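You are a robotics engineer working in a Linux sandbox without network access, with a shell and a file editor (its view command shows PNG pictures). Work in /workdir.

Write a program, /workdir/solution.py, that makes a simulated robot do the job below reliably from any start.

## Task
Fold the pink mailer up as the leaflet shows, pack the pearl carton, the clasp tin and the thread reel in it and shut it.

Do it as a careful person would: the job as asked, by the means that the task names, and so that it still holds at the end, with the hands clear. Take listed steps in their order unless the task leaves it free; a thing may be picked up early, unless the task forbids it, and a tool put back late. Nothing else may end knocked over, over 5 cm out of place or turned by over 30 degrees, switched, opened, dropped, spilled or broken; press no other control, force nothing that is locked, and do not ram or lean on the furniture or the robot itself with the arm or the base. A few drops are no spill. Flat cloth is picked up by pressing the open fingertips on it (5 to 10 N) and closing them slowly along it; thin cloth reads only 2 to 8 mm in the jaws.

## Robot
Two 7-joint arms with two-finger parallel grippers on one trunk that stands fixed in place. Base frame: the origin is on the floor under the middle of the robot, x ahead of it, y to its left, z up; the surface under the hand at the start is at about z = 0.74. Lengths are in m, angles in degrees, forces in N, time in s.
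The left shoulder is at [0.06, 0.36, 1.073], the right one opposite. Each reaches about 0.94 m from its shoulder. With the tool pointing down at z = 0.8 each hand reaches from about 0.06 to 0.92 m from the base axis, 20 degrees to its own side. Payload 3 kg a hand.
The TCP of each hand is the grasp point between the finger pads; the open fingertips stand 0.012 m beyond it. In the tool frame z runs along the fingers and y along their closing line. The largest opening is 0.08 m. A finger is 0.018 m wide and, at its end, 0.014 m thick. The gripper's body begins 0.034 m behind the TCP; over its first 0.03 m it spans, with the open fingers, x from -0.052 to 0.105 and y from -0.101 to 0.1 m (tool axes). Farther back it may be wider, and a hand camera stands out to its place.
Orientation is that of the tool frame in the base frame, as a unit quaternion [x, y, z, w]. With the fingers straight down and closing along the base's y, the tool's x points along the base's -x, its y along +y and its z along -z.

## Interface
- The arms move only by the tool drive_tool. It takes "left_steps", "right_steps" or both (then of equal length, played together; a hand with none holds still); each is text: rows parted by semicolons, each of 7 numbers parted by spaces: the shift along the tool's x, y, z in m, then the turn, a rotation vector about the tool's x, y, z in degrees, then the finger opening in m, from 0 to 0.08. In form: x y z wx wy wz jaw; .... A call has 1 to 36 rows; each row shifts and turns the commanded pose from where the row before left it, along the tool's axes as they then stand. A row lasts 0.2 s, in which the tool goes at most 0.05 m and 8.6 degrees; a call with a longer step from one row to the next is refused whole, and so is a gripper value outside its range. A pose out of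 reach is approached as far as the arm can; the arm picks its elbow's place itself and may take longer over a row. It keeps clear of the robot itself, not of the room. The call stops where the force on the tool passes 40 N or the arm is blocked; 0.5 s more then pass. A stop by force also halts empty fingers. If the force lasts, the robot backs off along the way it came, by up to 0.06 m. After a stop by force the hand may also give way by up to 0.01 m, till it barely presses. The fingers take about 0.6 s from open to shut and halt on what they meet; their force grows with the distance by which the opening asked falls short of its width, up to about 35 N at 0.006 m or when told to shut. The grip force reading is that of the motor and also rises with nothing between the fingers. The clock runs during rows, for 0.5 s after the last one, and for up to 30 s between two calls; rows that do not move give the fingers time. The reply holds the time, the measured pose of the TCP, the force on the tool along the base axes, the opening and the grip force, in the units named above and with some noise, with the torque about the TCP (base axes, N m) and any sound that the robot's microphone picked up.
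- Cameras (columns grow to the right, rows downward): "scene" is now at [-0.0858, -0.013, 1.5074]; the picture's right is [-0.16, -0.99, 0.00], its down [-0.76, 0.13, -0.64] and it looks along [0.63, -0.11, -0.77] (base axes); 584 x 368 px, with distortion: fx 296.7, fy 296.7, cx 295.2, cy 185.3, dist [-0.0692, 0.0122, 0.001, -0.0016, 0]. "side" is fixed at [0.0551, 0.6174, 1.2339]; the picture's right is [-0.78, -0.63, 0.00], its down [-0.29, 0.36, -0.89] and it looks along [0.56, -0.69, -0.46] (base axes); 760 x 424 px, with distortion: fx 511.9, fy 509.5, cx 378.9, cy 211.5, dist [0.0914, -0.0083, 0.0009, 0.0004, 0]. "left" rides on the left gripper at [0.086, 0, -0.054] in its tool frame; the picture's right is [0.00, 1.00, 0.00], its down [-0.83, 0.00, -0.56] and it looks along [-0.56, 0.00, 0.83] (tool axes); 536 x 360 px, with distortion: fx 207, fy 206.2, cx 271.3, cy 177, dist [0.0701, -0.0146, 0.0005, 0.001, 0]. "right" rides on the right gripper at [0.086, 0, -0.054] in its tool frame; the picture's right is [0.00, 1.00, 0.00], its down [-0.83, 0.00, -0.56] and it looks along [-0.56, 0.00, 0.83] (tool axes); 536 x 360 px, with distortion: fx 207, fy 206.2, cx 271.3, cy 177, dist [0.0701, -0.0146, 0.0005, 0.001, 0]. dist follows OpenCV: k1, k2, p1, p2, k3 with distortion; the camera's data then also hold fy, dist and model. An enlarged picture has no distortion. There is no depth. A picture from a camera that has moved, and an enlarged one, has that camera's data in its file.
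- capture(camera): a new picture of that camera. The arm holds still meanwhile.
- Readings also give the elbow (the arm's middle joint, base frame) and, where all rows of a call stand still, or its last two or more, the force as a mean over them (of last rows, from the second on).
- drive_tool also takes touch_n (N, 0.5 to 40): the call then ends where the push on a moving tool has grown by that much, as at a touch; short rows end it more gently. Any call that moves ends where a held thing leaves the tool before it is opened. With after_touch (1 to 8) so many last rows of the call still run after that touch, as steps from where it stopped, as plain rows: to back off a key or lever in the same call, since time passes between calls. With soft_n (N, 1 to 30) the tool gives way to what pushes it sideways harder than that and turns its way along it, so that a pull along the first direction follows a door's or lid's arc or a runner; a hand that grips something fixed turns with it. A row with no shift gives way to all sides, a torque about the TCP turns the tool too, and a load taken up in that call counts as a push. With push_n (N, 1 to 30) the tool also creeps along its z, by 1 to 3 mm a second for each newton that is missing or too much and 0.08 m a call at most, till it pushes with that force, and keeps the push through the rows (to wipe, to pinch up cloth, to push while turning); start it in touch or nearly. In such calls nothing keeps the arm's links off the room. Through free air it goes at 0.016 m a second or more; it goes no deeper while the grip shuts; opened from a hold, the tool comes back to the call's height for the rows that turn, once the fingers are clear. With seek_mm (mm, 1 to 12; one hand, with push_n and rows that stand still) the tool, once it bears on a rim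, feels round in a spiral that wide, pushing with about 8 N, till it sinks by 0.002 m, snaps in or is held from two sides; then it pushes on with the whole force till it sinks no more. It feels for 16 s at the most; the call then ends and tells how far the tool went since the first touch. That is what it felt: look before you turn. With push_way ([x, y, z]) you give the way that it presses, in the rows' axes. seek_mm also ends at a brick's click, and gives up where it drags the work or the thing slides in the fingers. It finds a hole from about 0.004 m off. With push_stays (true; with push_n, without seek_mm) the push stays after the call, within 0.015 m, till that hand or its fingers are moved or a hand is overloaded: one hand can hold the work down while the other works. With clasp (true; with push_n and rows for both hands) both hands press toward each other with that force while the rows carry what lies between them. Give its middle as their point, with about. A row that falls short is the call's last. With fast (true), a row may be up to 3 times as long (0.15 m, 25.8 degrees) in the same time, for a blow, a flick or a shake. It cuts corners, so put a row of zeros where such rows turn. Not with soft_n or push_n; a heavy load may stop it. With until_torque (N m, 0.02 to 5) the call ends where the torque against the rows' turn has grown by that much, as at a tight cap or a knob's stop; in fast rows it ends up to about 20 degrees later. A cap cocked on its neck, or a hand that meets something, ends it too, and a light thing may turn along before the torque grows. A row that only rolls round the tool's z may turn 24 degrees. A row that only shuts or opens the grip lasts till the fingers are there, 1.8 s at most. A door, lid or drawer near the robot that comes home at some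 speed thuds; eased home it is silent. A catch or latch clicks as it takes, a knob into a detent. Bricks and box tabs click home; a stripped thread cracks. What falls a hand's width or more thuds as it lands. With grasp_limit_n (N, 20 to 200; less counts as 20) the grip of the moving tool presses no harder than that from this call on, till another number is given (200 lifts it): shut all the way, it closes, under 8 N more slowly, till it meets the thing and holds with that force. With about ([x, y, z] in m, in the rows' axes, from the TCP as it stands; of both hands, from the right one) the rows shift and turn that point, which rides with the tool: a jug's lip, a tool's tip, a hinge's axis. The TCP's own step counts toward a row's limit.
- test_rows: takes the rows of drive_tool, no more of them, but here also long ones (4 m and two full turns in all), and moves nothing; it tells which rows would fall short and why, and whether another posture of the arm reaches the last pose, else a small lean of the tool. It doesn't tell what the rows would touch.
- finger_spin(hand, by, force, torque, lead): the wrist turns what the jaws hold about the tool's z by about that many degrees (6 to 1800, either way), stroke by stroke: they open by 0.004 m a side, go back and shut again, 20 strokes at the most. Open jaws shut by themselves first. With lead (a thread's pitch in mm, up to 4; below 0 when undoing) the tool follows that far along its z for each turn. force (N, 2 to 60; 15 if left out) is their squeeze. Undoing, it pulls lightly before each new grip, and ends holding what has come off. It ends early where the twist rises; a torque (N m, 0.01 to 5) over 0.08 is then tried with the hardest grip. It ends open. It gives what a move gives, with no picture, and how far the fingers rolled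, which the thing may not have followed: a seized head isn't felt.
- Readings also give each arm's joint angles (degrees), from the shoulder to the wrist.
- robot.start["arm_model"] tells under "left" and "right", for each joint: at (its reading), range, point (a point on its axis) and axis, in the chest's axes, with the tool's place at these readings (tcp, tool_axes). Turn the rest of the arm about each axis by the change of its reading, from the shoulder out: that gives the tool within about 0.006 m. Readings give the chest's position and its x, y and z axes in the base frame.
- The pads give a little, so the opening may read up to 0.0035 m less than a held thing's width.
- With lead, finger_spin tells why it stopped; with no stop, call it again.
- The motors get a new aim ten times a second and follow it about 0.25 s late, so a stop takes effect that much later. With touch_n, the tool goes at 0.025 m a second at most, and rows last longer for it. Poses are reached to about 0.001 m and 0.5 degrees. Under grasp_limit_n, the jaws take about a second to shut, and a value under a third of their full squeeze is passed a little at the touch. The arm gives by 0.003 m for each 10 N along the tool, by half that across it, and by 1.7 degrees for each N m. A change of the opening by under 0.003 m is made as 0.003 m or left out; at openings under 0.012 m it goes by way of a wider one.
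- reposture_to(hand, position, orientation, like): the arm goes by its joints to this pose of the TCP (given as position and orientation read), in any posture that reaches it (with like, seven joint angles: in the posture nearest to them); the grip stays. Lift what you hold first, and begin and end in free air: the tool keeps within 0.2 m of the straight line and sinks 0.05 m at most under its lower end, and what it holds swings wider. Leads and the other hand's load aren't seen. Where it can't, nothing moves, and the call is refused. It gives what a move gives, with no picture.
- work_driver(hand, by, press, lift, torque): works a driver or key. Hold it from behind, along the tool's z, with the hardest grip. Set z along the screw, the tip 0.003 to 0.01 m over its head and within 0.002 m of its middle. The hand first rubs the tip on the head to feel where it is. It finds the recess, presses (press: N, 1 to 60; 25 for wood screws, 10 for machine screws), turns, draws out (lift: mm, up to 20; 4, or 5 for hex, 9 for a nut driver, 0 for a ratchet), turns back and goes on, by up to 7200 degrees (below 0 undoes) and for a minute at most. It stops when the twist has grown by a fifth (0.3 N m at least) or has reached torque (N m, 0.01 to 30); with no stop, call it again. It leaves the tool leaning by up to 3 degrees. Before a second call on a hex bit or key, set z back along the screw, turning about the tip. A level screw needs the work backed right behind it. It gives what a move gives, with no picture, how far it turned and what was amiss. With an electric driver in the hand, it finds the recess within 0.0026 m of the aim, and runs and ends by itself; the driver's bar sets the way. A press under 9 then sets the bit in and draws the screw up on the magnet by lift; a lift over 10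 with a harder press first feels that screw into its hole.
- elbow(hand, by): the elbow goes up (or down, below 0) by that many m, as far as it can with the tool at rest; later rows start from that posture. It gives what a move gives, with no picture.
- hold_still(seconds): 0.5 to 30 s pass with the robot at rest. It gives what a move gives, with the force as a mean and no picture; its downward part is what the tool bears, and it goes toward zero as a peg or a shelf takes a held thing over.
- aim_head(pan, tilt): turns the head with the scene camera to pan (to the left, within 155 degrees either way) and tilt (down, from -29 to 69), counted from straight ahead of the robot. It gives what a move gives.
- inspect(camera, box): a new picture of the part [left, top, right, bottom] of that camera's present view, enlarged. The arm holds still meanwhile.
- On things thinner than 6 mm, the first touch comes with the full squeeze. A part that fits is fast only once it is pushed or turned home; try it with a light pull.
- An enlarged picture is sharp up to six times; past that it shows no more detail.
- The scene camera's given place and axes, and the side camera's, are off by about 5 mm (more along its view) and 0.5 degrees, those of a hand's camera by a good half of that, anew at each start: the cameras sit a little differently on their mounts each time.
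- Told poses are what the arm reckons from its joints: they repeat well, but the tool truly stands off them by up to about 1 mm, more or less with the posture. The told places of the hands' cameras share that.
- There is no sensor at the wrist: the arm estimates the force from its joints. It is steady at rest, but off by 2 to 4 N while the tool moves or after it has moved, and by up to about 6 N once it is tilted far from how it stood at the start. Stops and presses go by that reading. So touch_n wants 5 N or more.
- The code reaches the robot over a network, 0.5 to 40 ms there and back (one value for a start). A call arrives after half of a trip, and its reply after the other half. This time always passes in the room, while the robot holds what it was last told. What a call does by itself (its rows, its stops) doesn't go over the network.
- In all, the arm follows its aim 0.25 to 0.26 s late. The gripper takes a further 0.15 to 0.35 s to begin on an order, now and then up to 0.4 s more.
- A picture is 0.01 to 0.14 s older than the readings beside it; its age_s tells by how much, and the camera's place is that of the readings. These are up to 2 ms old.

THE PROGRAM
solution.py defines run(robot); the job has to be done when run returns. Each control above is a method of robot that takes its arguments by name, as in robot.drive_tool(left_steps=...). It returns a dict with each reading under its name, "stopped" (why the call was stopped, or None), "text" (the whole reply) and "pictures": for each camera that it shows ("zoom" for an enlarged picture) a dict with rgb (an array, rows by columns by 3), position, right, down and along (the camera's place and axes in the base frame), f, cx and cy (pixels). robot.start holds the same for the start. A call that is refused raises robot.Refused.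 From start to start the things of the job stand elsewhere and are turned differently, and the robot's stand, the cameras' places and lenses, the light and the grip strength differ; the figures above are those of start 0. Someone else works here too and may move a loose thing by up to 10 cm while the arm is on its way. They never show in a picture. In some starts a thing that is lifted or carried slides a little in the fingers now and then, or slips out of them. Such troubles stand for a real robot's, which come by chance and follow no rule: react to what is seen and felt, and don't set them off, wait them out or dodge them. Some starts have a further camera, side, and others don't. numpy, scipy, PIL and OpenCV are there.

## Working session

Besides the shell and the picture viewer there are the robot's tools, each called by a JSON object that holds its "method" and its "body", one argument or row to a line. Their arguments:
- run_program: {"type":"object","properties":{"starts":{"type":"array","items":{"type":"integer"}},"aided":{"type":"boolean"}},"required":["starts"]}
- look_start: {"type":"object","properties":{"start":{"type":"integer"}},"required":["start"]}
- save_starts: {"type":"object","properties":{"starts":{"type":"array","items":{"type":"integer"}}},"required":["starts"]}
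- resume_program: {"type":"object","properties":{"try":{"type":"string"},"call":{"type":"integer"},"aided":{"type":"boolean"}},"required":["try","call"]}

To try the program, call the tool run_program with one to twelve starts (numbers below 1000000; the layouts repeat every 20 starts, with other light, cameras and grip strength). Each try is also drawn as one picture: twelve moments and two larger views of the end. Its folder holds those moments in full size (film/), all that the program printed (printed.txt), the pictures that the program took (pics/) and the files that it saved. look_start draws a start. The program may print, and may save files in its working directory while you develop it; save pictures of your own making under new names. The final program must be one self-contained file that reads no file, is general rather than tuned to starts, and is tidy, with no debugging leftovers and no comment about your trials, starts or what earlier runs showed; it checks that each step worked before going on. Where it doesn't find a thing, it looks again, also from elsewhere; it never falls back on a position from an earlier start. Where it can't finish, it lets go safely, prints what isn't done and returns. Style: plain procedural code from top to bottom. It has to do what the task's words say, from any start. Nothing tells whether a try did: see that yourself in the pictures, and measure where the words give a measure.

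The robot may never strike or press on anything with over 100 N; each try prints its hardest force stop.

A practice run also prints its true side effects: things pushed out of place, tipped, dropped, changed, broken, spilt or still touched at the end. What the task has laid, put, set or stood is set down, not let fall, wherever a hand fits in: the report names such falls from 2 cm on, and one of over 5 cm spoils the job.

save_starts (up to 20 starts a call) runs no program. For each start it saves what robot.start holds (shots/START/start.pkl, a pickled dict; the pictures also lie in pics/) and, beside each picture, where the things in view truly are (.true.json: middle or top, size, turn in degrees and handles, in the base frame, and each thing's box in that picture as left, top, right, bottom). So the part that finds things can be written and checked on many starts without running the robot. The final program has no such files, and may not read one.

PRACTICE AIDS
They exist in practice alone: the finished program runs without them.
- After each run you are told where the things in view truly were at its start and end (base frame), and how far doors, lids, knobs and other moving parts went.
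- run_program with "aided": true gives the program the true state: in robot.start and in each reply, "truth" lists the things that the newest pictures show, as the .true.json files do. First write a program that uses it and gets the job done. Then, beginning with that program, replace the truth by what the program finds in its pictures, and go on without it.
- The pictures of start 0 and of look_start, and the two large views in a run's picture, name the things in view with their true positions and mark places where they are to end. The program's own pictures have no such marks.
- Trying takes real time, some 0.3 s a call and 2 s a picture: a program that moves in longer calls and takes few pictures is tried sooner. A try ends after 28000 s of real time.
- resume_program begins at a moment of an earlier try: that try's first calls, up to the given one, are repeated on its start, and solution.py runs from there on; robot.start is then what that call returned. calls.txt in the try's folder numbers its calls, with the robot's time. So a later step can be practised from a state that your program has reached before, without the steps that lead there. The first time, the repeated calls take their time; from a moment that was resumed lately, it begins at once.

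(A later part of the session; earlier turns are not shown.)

View /workdir/pics/m1.png

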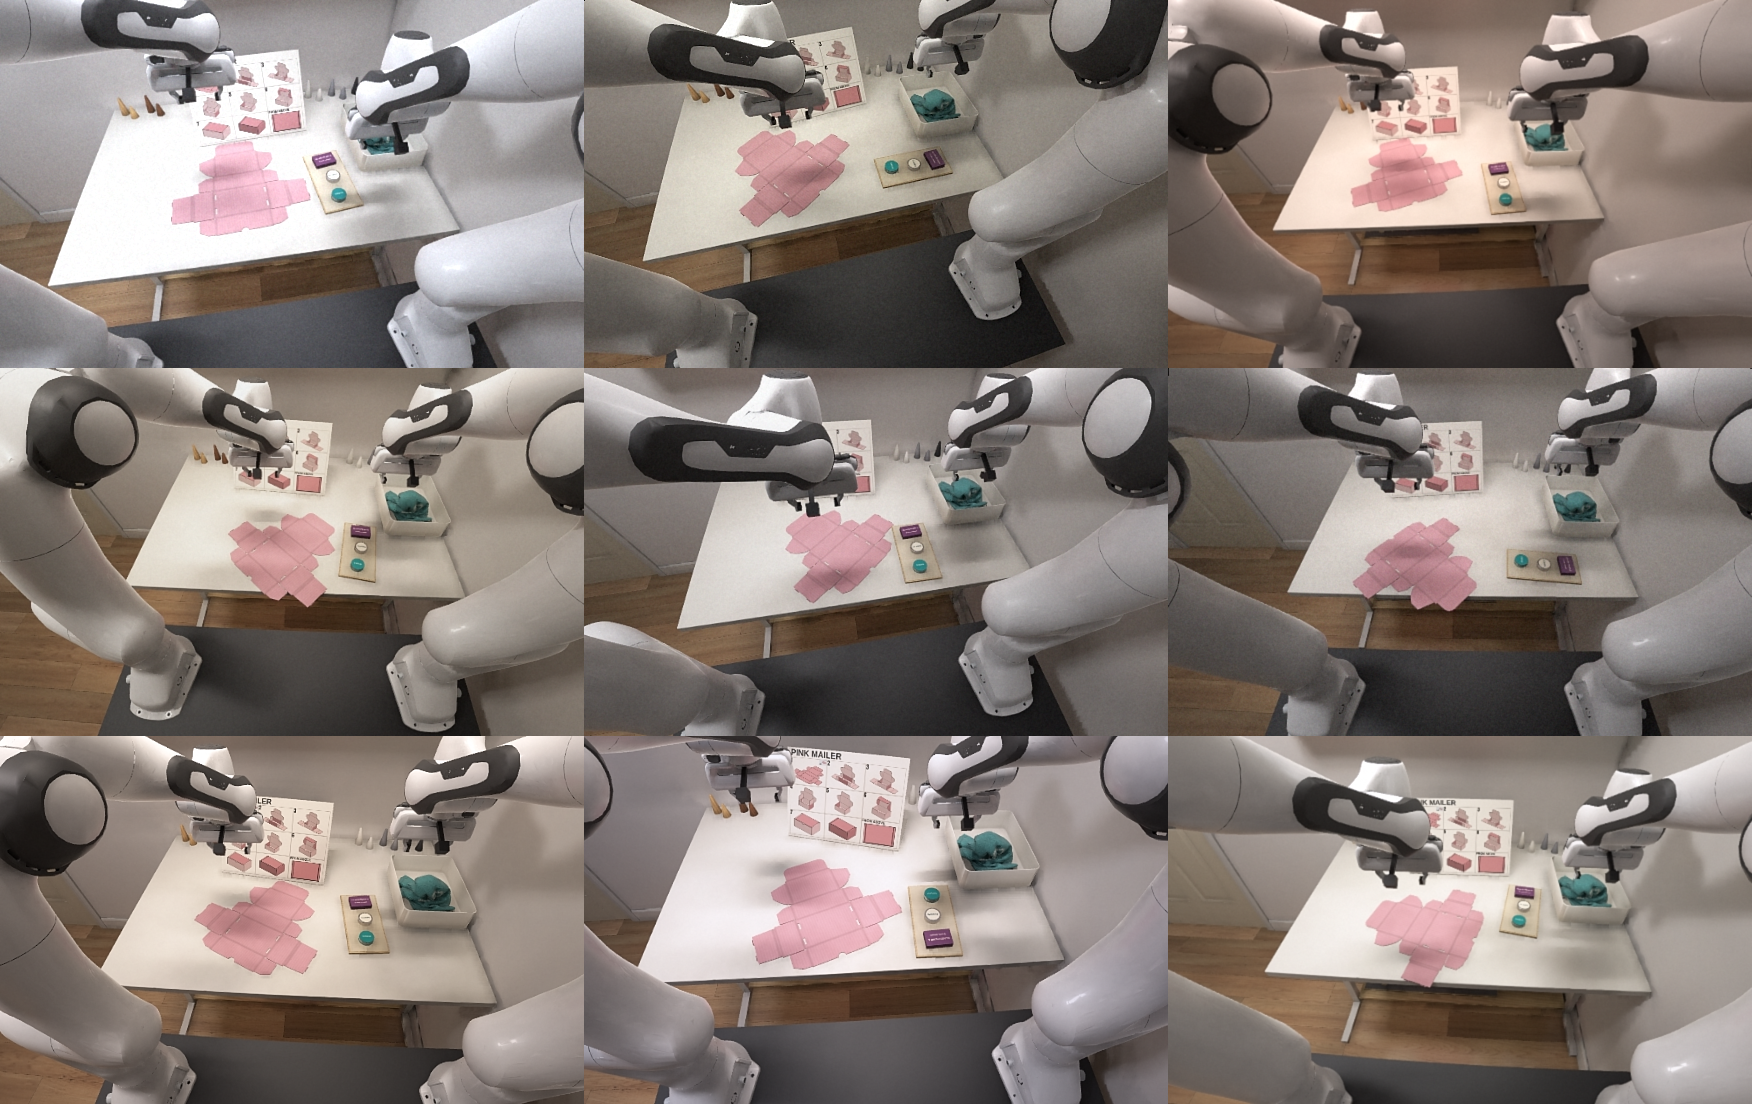

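View /workdir/pics/m2.png

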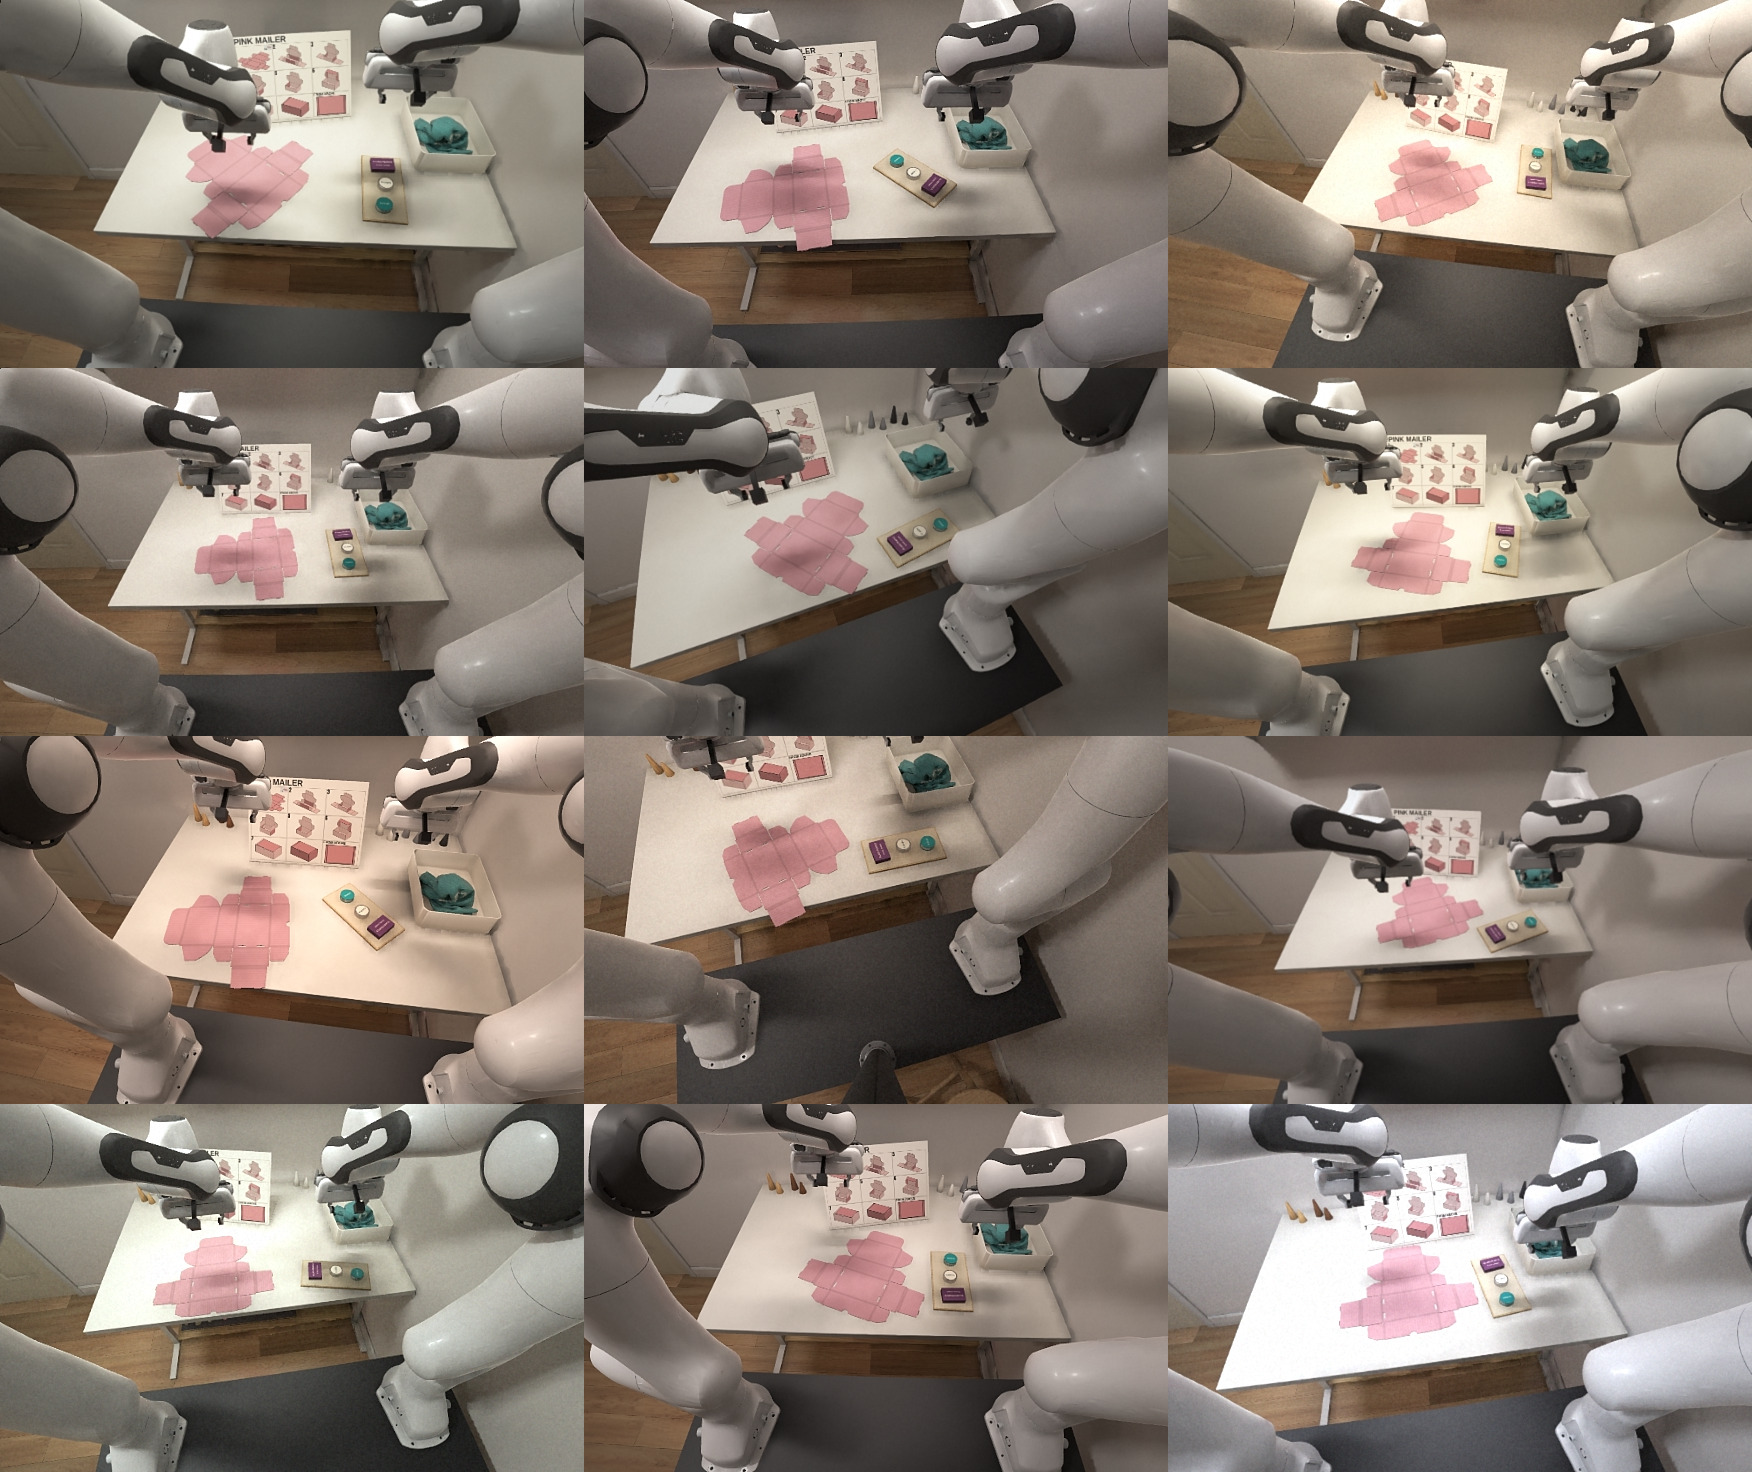

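```bash
cd /workdir; cat > parts.py <<'E'
import json,glob,sys,numpy as np,collections
acc=collections.defaultdict(list)
for s in range(20):
    th={}
    for f in glob.glob(f'shots/{s}/pics/*.true.json'):
        for t in json.load(open(f))['things']: th[t['name']]=t
    m=th['pink mailer']; c=np.array(m['centre']); a=np.radians(m['yaw'])
    R=np.array([[np.cos(a),-np.sin(a),0],[np.sin(a),np.cos(a),0],[0,0,1]])
    for n,t in th.items():
        if 'moves' in t:
            acc[n].append(np.r_[R.T@(np.array(t['centre'])-c),R.T@(np.array(t['pivot'])-c),R.T@np.array(t['axis']), R.T@(np.array(t.get('handles',[t['centre']])[0])-c),t['shut_open']])
np.set_printoptions(precision=4,suppress=True,linewidth=200)
for n in sorted(acc): print(f'{n:32s}',len(acc[n]),np.mean(acc[n],0))
E
python3 parts.py
cat > solution.py <<'E'
import numpy as np, cv2
from scipy.spatial.transform import Rotation as Rot

def go(robot, st, hand, p, R, jaw=0.08):
    p0=np.array(st[hand+'_position']); R0=Rot.from_quat(st[hand+'_orientation'])
    rv=(R0.inv()*R).as_rotvec()
    n=int(max(np.linalg.norm(p-p0)/0.04, np.degrees(np.linalg.norm(rv))/8,1))+1
    rows=[]
    for i in range(n):
        Ri=R0*Rot.from_rotvec(rv*i/n)
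        d=Ri.inv().apply((p-p0)/n)
        rows.append(' '.join('%.5f'%v for v in [*d,*np.degrees(rv/n),jaw]))
    return robot.drive_tool(**{hand+'_steps':';'.join(rows)})

def run(robot):
    st=robot.start
    D=Rot.from_quat([0,1,0,0])
    st=go(robot,st,'left',np.array([0.45,0.45,1.1]),D)
    print(st['text']); print(st.keys(), st['pictures'].keys())
    st=go(robot,st,'right',np.array([0.45,-0.45,1.1]),D)
    for b in ([195,45,310,150],[195,48,255,100],[225,48,285,100],[255,48,315,100],[195,80,255,130],[225,80,285,130],[255,80,315,130],[195,105,255,150],[250,100,310,145]):
        r=robot.inspect(camera='scene',box=b)
        print({k:(v if k!='rgb' else v.shape) for k,v in r['pictures']['zoom'].items()})
    r=robot.inspect(camera='side',box=[100,55,360,250])
    # hand camera straight down over the blank
    Rd=D*Rot.from_euler('y',34,degrees=True)
    st=go(robot,st,'left',np.array([0.55,0.07,1.0]),Rd)
    r=robot.capture(camera='left')
    print({k:(v if k!='rgb' else v.shape) for k,v in r['pictures']['left'].items()})
    for b in ([100,0,440,330],[100,0,280,160],[260,0,440,160],[100,150,280,310],[260,150,440,310]):
        r=robot.inspect(camera='left',box=b)
    Rl=D*Rot.from_euler('y',80,degrees=True)
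    st=go(robot,st,'left',np.array([0.66,0.09,0.92]),Rl)
    r=robot.capture(camera='left')
    r=robot.inspect(camera='left',box=[100,50,440,330])
E
```

```text
pink mailer back wall            20 [-0.      0.0856  0.      0.      0.054   0.      0.9991  0.0005  0.     -0.      0.0856  0.     90.      0.    ]
pink mailer front wall           12 [ 0.0001 -0.0851  0.      0.     -0.0538  0.     -0.998  -0.0015  0.      0.0001 -0.0851  0.     90.      0.    ]
pink mailer left back ear        17 [-0.1087  0.0842  0.     -0.0849  0.0864  0.      0.0012  0.9991  0.     -0.1269  0.0803  0.     90.      0.    ]
pink mailer left front ear       11 [-0.1083 -0.0841  0.     -0.0847 -0.0862  0.     -0.0014  0.999   0.     -0.1267 -0.0804  0.     90.      0.    ]
pink mailer left inner wall      9 [-0.189   0.0002  0.     -0.1582  0.      0.      0.0012  0.9995  0.     -0.2123 -0.      0.     90.      0.    ]
pink mailer left lid wing        13 [-0.1003  0.1696  0.     -0.0772  0.1678  0.      0.0008  0.9995  0.     -0.1231  0.1801  0.     90.      0.    ]
pink mailer left outer wall      16 [-0.1199 -0.      0.     -0.0882 -0.      0.     -0.0006  0.9989  0.     -0.1199 -0.      0.     90.      0.    ]
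pink mailer left wall top        13 [-0.1547  0.0001  0.     -0.1512  0.0002  0.      0.0007  0.9992  0.     -0.1547  0.0001  0.     90.      0.    ]
pink mailer lid                  15 [ 0.0001  0.1694  0.      0.      0.117   0.      0.9991 -0.0019  0.      0.0001  0.1694  0.     90.      0.    ]
pink mailer right back ear       9 [ 0.1084  0.0845  0.      0.0847  0.0865  0.      0.0035 -0.9979  0.      0.1267  0.0805  0.     90.      0.    ]
pink mailer right front ear      10 [ 0.1089 -0.0839  0.      0.0847 -0.0861  0.      0.0018 -0.9989  0.      0.1271 -0.08    0.     90.      0.    ]
pink mailer right inner wall     7 [ 0.1891 -0.      0.      0.1581 -0.0003  0.     -0.0012 -1.0001  0.      0.2122 -0.      0.     90.      0.    ]
pink mailer right lid wing       6 [ 0.0996  0.1697  0.      0.0766  0.1678  0.      0.0022 -0.9976  0.      0.1224  0.1803  0.     90.      0.    ]
pink mailer right outer wall     12 [ 0.12    0.0001  0.      0.0883  0.0001  0.      0.0015 -0.9984  0.      0.12    0.0001  0.     90.      0.    ]
pink mailer right wall top       7 [ 0.155   0.0001  0.      0.1512  0.0002  0.      0.0017 -0.9998  0.      0.155   0.0001  0.     90.      0.    ]
pink mailer tuck flap            5 [-0.      0.2496  0.     -0.0002  0.2216  0.      0.9994 -0.0016  0.      0.0001  0.2697  0.     90.      0.    ]
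```

{"method": "run_program", "body": {
  "starts": [0],
  "aided": true
}}

```text
start 0: the program ran to its end; ended at 8 s after 22 calls; force stops 0; side effects: none; picture: runs/002_start0/film.png
truly, at the start (base frame, m): pink mailer middle [0.509, 0.07, 0.741], turned -86.0 degrees; pearl carton middle [0.628, -0.228, 0.759], turned -80.0 degrees; pink mailer inside top [0.513, 0.07, 0.743], turned -86.0 degrees; clasp tin middle [0.549, -0.242, 0.758], turned -84.0 degrees; thread reel middle [0.469, -0.242, 0.758], turned -84.0 degrees; beige project board middle [0.549, -0.237, 0.745], turned -84.0 degrees; pink mailer right inner wall middle [0.522, -0.119, 0.741], turned to 0.0 degrees (shut 90.0, open 0.0); pink mailer back wall middle [0.595, 0.075, 0.741], turned to -0.0 degrees (shut 90.0, open 0.0); pink mailer left back ear middle [0.586, 0.184, 0.741], turned to 0.0 degrees (shut 90.0, open 0.0); pink mailer right wall top middle [0.52, -0.085, 0.741], turned to 0.0 degrees (shut 90.0, open 0.0); pink mailer left lid wing middle [0.672, 0.181, 0.741], turned to 0.0 degrees (shut 90.0, open 0.0); pink mailer left outer wall middle [0.501, 0.189, 0.741], turned to -0.0 degrees (shut 90.0, open 0.0); pink mailer lid middle [0.678, 0.081, 0.741], turned to -0.0 degrees (shut 90.0, open 0.0); teal t-shirt middle [0.706, -0.462, 0.776], its own corners (two of the hem, then the upper outer ends) [[0.71, -0.541, 0.745], [0.702, -0.469, 0.745], [0.804, -0.412, 0.745], [0.629, -0.516, 0.745]], the middle of its top edge [0.729, -0.378, 0.749], 20% lying open; pink mailer left wall top middle [0.499, 0.224, 0.741], turned to 0.0 degrees (shut 90.0, open 0.0); pink mailer right front ear middle [0.433, -0.045, 0.741], turned to -0.0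 degrees (shut 90.0, open 0.0)
truly, at the end (base frame, m): pink mailer middle [0.509, 0.07, 0.741], turned -86.0 degrees; pearl carton middle [0.628, -0.228, 0.759], turned -80.0 degrees; pink mailer inside top [0.513, 0.07, 0.743], turned -86.0 degrees; clasp tin middle [0.549, -0.242, 0.758], turned -84.0 degrees; thread reel middle [0.469, -0.242, 0.758], turned -84.0 degrees; pink mailer back wall middle [0.595, 0.075, 0.741], turned to -0.0 degrees (shut 90.0, open 0.0); pink mailer lid middle [0.678, 0.081, 0.741], turned to -0.0 degrees (shut 90.0, open 0.0); pink mailer left back ear middle [0.586, 0.184, 0.741], turned to 0.0 degrees (shut 90.0, open 0.0); pink mailer right back ear middle [0.601, -0.033, 0.741], turned to 0.0 degrees (shut 90.0, open 0.0); pink mailer left lid wing middle [0.672, 0.181, 0.741], turned to 0.0 degrees (shut 90.0, open 0.0); pink mailer right lid wing middle [0.685, -0.019, 0.741], turned to 0.0 degrees (shut 90.0, open 0.0); pink mailer left outer wall middle [0.501, 0.189, 0.741], turned to -0.0 degrees (shut 90.0, open 0.0); pink mailer tuck flap middle [0.758, 0.087, 0.741], turned to -0.0 degrees (shut 90.0, open 0.0); pink mailer right outer wall middle [0.518, -0.05, 0.741], turned to -0.0 degrees (shut 90.0, open 0.0); pink mailer left wall top middle [0.499, 0.224, 0.741], turned to 0.0 degrees (shut 90.0, open 0.0); pink mailer front wall middle [0.424, 0.064, 0.741], turned to 0.0 degrees (shut 90.0, open 0.0)
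truly, parts that move: pink mailer right inner wall turns from 90 (shut) to 0 (open) degrees: 0 at the start, 0 to 0 on the way, 0 at the end; pink mailer back wall turns from 90 (shut) to 0 (open) degrees: -0 at the start, -0 to -0 on the way, -0 at the end; pink mailer left back ear turns from 90 (shut) to 0 (open) degrees: 0 at the start, 0 to 0 on the way, 0 at the end; pink mailer right wall top turns from 90 (shut) to 0 (open) degrees: 0 at the start, 0 to 0 on the way, 0 at the end; pink mailer left lid wing turns from 90 (shut) to 0 (open) degrees: 0 at the start, 0 to 0 on the way, 0 at the end; pink mailer left outer wall turns from 90 (shut) to 0 (open) degrees: -0 at the start, -0 to -0 on the way, -0 at the end; pink mailer lid turns from 90 (shut) to 0 (open) degrees: -0 at the start, -0 to -0 on the way, -0 at the end; pink mailer left wall top turns from 90 (shut) to 0 (open) degrees: 0 at the start, 0 to 0 on the way, 0 at the end
'f': 1019.4, 'cx': 441.7, 'cy': 493.5, 'age_s': 0.027, 'rgb': (372, 584, 3)}
{'position': array([-0.0857, -0.0129,  1.5074]), 'right': array([-0.1641, -0.9864,  0.    ]), 'down': array([-0.7557,  0.1257, -0.6428]), 'along': array([ 0.634 , -0.1055, -0.7661]), 'f': 2023.9, 'cx': 778.6, 'cy': 958.3, 'age_s': 0.037, 'rgb': (372, 584, 3)}
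{'position': array([-0.0858, -0.0129,  1.5074]), 'right': array([-0.1641, -0.9864,  0.    ]), 'down': array([-0.7557,  0.1257, -0.6428]), 'along': array([ 0.6341, -0.1055, -0.766 ]), 'f': 2040.4, 'cx': 572.6, 'cy': 962.5, 'age_s': 0.023, 'rgb': (372, 584, 3)}
{'position': array([-0.0858, -0.013 ,  1.5074]), 'right': array([-0.1641, -0.9864,  0.    ]), 'down': array([-0.7556,  0.1257, -0.6428]), 'along': array([ 0.6341, -0.1055, -0.766 ]), 'f': 2050.3, 'cx': 363.0, 'cy': 965.3, 'age_s': 0.043, 'rgb': (372, 584, 3)}
{'position': array([-0.0859, -0.013 ,  1.5074]), 'right': array([-0.1641, -0.9864,  0.    ]), 'down': array([-0.7556,  0.1257, -0.6428]), 'along': array([ 0.6341, -0.1055, -0.766 ]), 'f': 2141.1, 'cx': 804.6, 'cy': 772.9, 'age_s': 0.03, 'rgb': (372, 584, 3)}
{'position': array([-0.0859, -0.013 ,  1.5074]), 'right': array([-0.1641, -0.9864,  0.    ]), 'down': array([-0.7556,  0.1257, -0.6429]), 'along': array([ 0.6342, -0.1055, -0.766 ]), 'f': 2155.9, 'cx': 586.9, 'cy': 775.0, 'age_s': 0.016, 'rgb': (372, 584, 3)}
{'position': array([-0.0859, -0.013 ,  1.5074]), 'right': array([-0.1641, -0.9864,  0.    ]), 'down': array([-0.7556,  0.1257, -0.6429]), 'along': array([ 0.6342, -0.1055, -0.766 ]), 'f': 2167.1, 'cx': 366.7, 'cy': 777.1, 'age_s': 0.036, 'rgb': (372, 584, 3)}
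{'position': array([-0.0859, -0.013 ,  1.5074]), 'right': array([-0.1641, -0.9864,  0.    ]), 'down': array([-0.7556,  0.1257, -0.6429]), 'along': array([ 0.6341, -0.1055, -0.766 ]), 'f': 2403.2, 'cx': 865.6, 'cy': 658.9, 'age_s': 0.023, 'rgb': (372, 584, 3)}
{'position': array([-0.0859, -0.013 ,  1.5074]), 'right': array([-0.1641, -0.9864,  0.    ]), 'down': array([-0.7556,  0.1257, -0.6428]), 'along': array([ 0.6341, -0.1055, -0.766 ]), 'f': 2421.8, 'cx': 416.7, 'cy': 701.3, 'age_s': 0.043, 'rgb': (372, 584, 3)}
{'position': array([0.509 , 0.0687, 1.0935]), 'right': array([0.004, 1.   , 0.   ]), 'down': array([ 1.    , -0.004 ,  0.0033]), 'along': array([ 0.0033,  0.    , -1.    ]), 'f': 207.0, 'cx': 271.3, 'cy': 177.0, 'fy': 206.2, 'dist': array([ 0.0701, -0.0146,  0.0005,  0.001 ,  0.    ]), 'model': 'radial', 'age_s': 0.018, 'rgb': (360, 536, 3)}
```

```bash
cd /workdir; ls runs/002_start0 runs/002_start0/*/; cat runs/002_start0/calls.txt; head -40 runs/002_start0/printed.txt
```

```text
runs/002_start0:
calls.txt
film
film.png
pics
printed.txt
solution.py

runs/002_start0/film/:
00_0s.png
01_0s.png
02_0s.png
03_7s.png
04_7s.png
05_7s.png
06_7s.png
07_7s.png
08_7s.png
09_8s.png
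10_8s.png
11_8s.png

runs/002_start0/pics/:
000_left.json
000_left.png
000_right.json
000_right.png
000_scene.json
000_scene.png
000_side.json
000_side.png
003_zoom.json
003_zoom.png
004_zoom.json
004_zoom.png
005_zoom.json
005_zoom.png
006_zoom.json
006_zoom.png
007_zoom.json
007_zoom.png
008_zoom.json
008_zoom.png
009_zoom.json
009_zoom.png
010_zoom.json
010_zoom.png
011_zoom.json
011_zoom.png
012_zoom.json
012_zoom.png
015_left.json
015_left.png
016_zoom.json
016_zoom.png
017_zoom.json
017_zoom.png
018_zoom.json
018_zoom.png
019_zoom.json
019_zoom.png
020_zoom.json
020_zoom.png
022_left.json
022_left.png
023_zoom.json
023_zoom.png
1 2.3 s drive_tool
2 3.9 s drive_tool
3 3.9 s inspect
4 3.9 s inspect
5 3.9 s inspect
6 3.9 s inspect
7 3.9 s inspect
8 4.0 s inspect
9 4.0 s inspect
10 4.0 s inspect
11 4.0 s inspect
12 4.0 s inspect
13 6.8 s drive_tool
14 6.8 s capture
15 6.8 s inspect
16 6.8 s inspect
17 6.8 s inspect
18 6.9 s inspect
19 6.9 s inspect
20 8.4 s drive_tool
21 8.4 s capture
22 8.5 s inspect
clock: 2.3
left_position: [0.4507, 0.4506, 1.0994]
left_orientation: [0.002, 1.0, -0.001, -0.001]
left_contact_force: [-0.8, 1.4, -1.8]
left_torque: [-0.02, -0.24, -0.11]
left_finger_gap: 0.08
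left_grip_force: 0.0
left_joint angles: [2.1, -27.9, -13.6, 141.6, -6.9, 65.8, -7.4]
left_elbow: [-0.0159, 0.3818, 1.39]
right_position: [0.4515, -0.3251, 0.9872]
right_orientation: [0.001, 1.0, 0.0, 0.0]
right_contact_force: [0.2, -0.2, -0.3]
right_torque: [-0.09, -0.17, 0.02]
right_finger_gap: 0.08
right_grip_force: 0.0
right_joint angles: [0.7, -20.2, 4.6, 153.5, 2.2, 46.6, 3.6]
right_elbow: [0.0278, -0.3541, 1.398]
left joints allow a turn about the tool's z of: [250.0, -190.0]
chest position: [0.0001, 0.0001, 1.073]
chest axes: [[1.0, 0.0001, -0.0002], [-0.0001, 1.0, 0.0001], [0.0002, -0.0001, 1.0]]
head pan, tilt: [-9.4, 50.0]
dict_keys(['stopped', 'text', 'clock', 'left_position', 'left_orientation', 'left_contact_force', 'left_torque', 'left_finger_gap', 'left_grip_force', 'left_joint angles', 'left_elbow', 'right_position', 'right_orientation', 'right_contact_force', 'right_torque', 'right_finger_gap', 'right_grip_force', 'right_joint angles', 'right_elbow', "left joints allow a turn about the tool's z of", 'chest position', 'chest axes', 'head pan, tilt', 'truth', 'pictures']) dict_keys([])
{'position': array([-0.0857, -0.0129,  1.5074]), 'right': array([-0.1641, -0.9864,  0.    ]), 'down': array([-0.7557,  0.1257, -0.6427]), 'along': array([ 0.634 , -0.1055, -0.7661]), 'f': 1019.4, 'cx': 441.7, 'cy': 493.5, 'age_s': 0.027, 'rgb': (372, 584, 3)}
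{'position': array([-0.0857, -0.0129,  1.5074]), 'right': array([-0.1641, -0.9864,  0.    ]), 'down': array([-0.7557,  0.1257, -0.6428]), 'along': array([ 0.634 , -0.1055, -0.7661]), 'f': 2023.9, 'cx': 778.6, 'cy': 958.3, 'age_s': 0.037, 'rgb': (372, 584, 3)}
{'position': array([-0.0858, -0.0129,  1.5074]), 'right': array([-0.1641, -0.9864,  0.    ]), 'down': array([-0.7557,  0.1257, -0.6428]), 'along': array([ 0.6341, -0.1055, -0.766 ]), 'f': 2040.4, 'cx': 572.6, 'cy': 962.5, 'age_s': 0.023, 'rgb': (372, 584, 3)}
{'position': array([-0.0858, -0.013 ,  1.5074]), 'right': array([-0.1641, -0.9864,  0.    ]), 'down': array([-0.7556,  0.1257, -0.6428]), 'along': array([ 0.6341, -0.1055, -0.766 ]), 'f': 2050.3, 'cx': 363.0, 'cy': 965.3, 'age_s': 0.043, 'rgb': (372, 584, 3)}
{'position': array([-0.0859, -0.013 ,  1.5074]), 'right': array([-0.1641, -0.9864,  0.    ]), 'down': array([-0.7556,  0.1257, -0.6428]), 'along': array([ 0.6341, -0.1055, -0.766 ]), 'f': 2141.1, 'cx': 804.6, 'cy': 772.9, 'age_s': 0.03, 'rgb': (372, 584, 3)}
{'position': array([-0.0859, -0.013 ,  1.5074]), 'right': array([-0.1641, -0.9864,  0.    ]), 'down': array([-0.7556,  0.1257, -0.6429]), 'along': array([ 0.6342, -0.1055, -0.766 ]), 'f': 2155.9, 'cx': 586.9, 'cy': 775.0, 'age_s': 0.016, 'rgb': (372, 584, 3)}
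{'position': array([-0.0859, -0.013 ,  1.5074]), 'right': array([-0.1641, -0.9864,  0.    ]), 'down': array([-0.7556,  0.1257, -0.6429]), 'along': array([ 0.6342, -0.1055, -0.766 ]), 'f': 2167.1, 'cx': 366.7, 'cy': 777.1, 'age_s': 0.036, 'rgb': (372, 584, 3)}
{'position': array([-0.0859, -0.013 ,  1.5074]), 'right': array([-0.1641, -0.9864,  0.    ]), 'down': array([-0.7556,  0.1257, -0.6429]), 'along': array([ 0.6341, -0.1055, -0.766 ]), 'f': 2403.2, 'cx': 865.6, 'cy': 658.9, 'age_s': 0.023, 'rgb': (372, 584, 3)}
{'position': array([-0.0859, -0.013 ,  1.5074]), 'right': array([-0.1641, -0.9864,  0.    ]), 'down': array([-0.7556,  0.1257, -0.6428]), 'along': array([ 0.6341, -0.1055, -0.766 ]), 'f': 2421.8, 'cx': 416.7, 'cy': 701.3, 'age_s': 0.043, 'rgb': (372, 584, 3)}
{'position': array([0.509 , 0.0687, 1.0935]), 'right': array([0.004, 1.   , 0.   ]), 'down': array([ 1.    , -0.004 ,  0.0033]), 'along': array([ 0.0033,  0.    , -1.    ]), 'f': 207.0, 'cx': 271.3, 'cy': 177.0, 'fy': 206.2, 'dist': array([ 0.0701, -0.0146,  0.0005,  0.001 ,  0.    ]), 'model': 'radial', 'age_s': 0.018, 'rgb': (360, 536, 3)}
```

View /workdir/runs/002_start0/film.png

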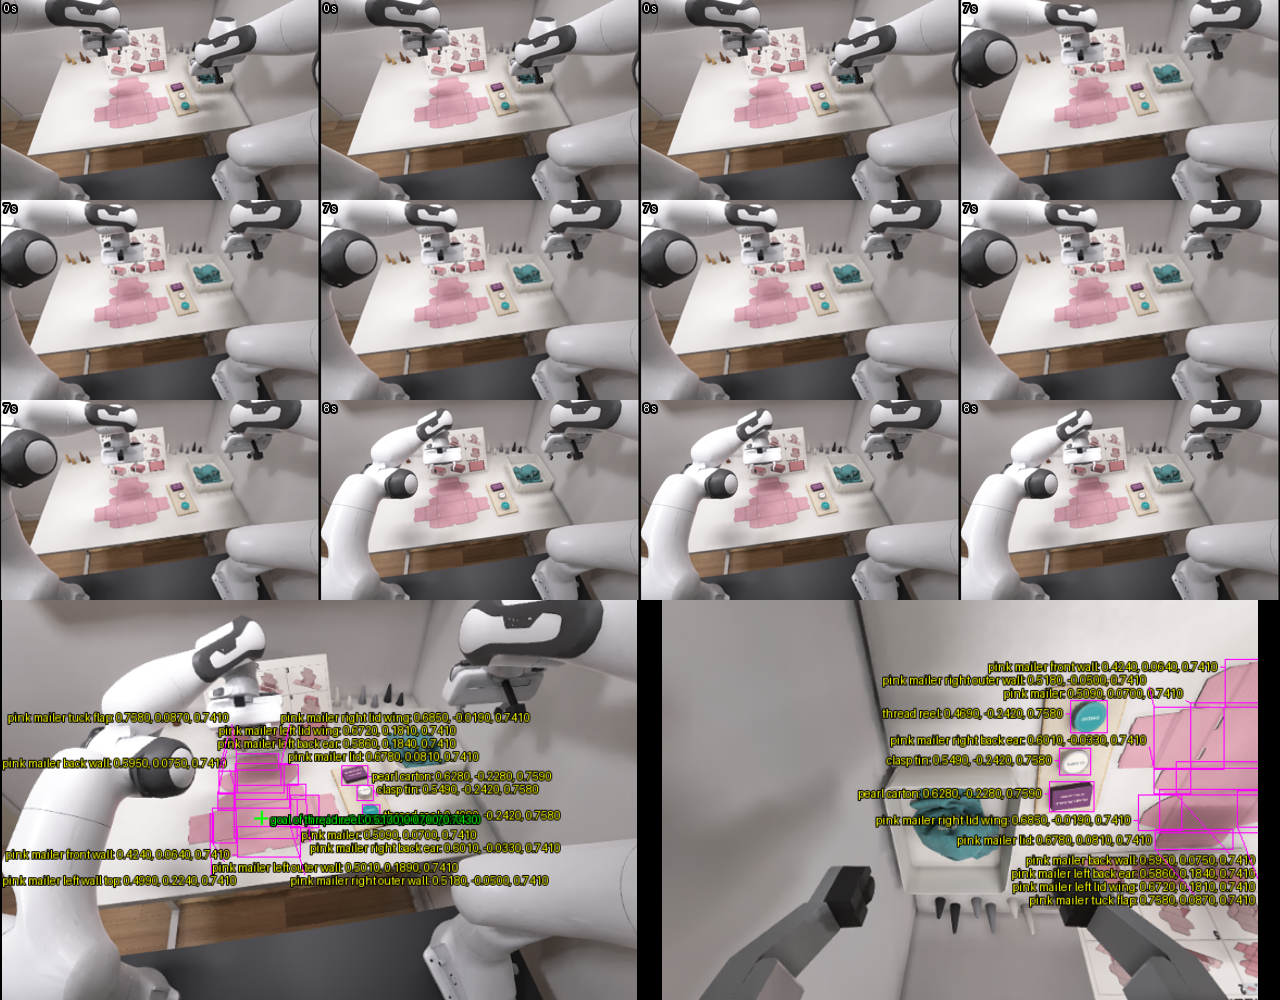

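```bash
cd /workdir; cat > mont.py <<'E'
import cv2,sys,numpy as np,glob
def mont(files,out,cols=3,w=None,rot=False,label=True):
    ims=[]
    for f in files:
        i=cv2.imread(f)
        if rot: i=cv2.rotate(i,cv2.ROTATE_180)
        ims.append(i)
    w=w or max(i.shape[1] for i in ims)
    ims=[cv2.resize(i,(w,int(i.shape[0]*w/i.shape[1])),interpolation=cv2.INTER_AREA if i.shape[1]>w else cv2.INTER_CUBIC) for i in ims]
    h=max(i.shape[0] for i in ims)
    rows=(len(ims)+cols-1)//cols
    M=np.zeros((rows*h,cols*w,3),np.uint8)
    for k,i in enumerate(ims):
        if label:
            cv2.putText(i,files[k].split('/')[-1][:-4],(3,14),0,0.5,(0,0,0),3);cv2.putText(i,files[k].split('/')[-1][:-4],(3,14),0,0.5,(0,255,255),1)
        M[k//cols*h:k//cols*h+i.shape[0],k%cols*w:k%cols*w+w]=i
    cv2.imwrite(out,M)
if __name__=='__main__':
    mont(sys.argv[4:],sys.argv[1],int(sys.argv[2]),int(sys.argv[3]) or None)
E
R=runs/002_start0/pics; python3 mont.py pics/a.png 3 0 $R/00[3-9]_zoom.png $R/01[01]_zoom.png;  python3 -c "
from mont import mont
import glob
mont(sorted(glob.glob('$R/01[5-9]_*.png')+glob.glob('$R/02*.png')),'pics/b.png',3,rot=True)"
```

```text
(no output)
```

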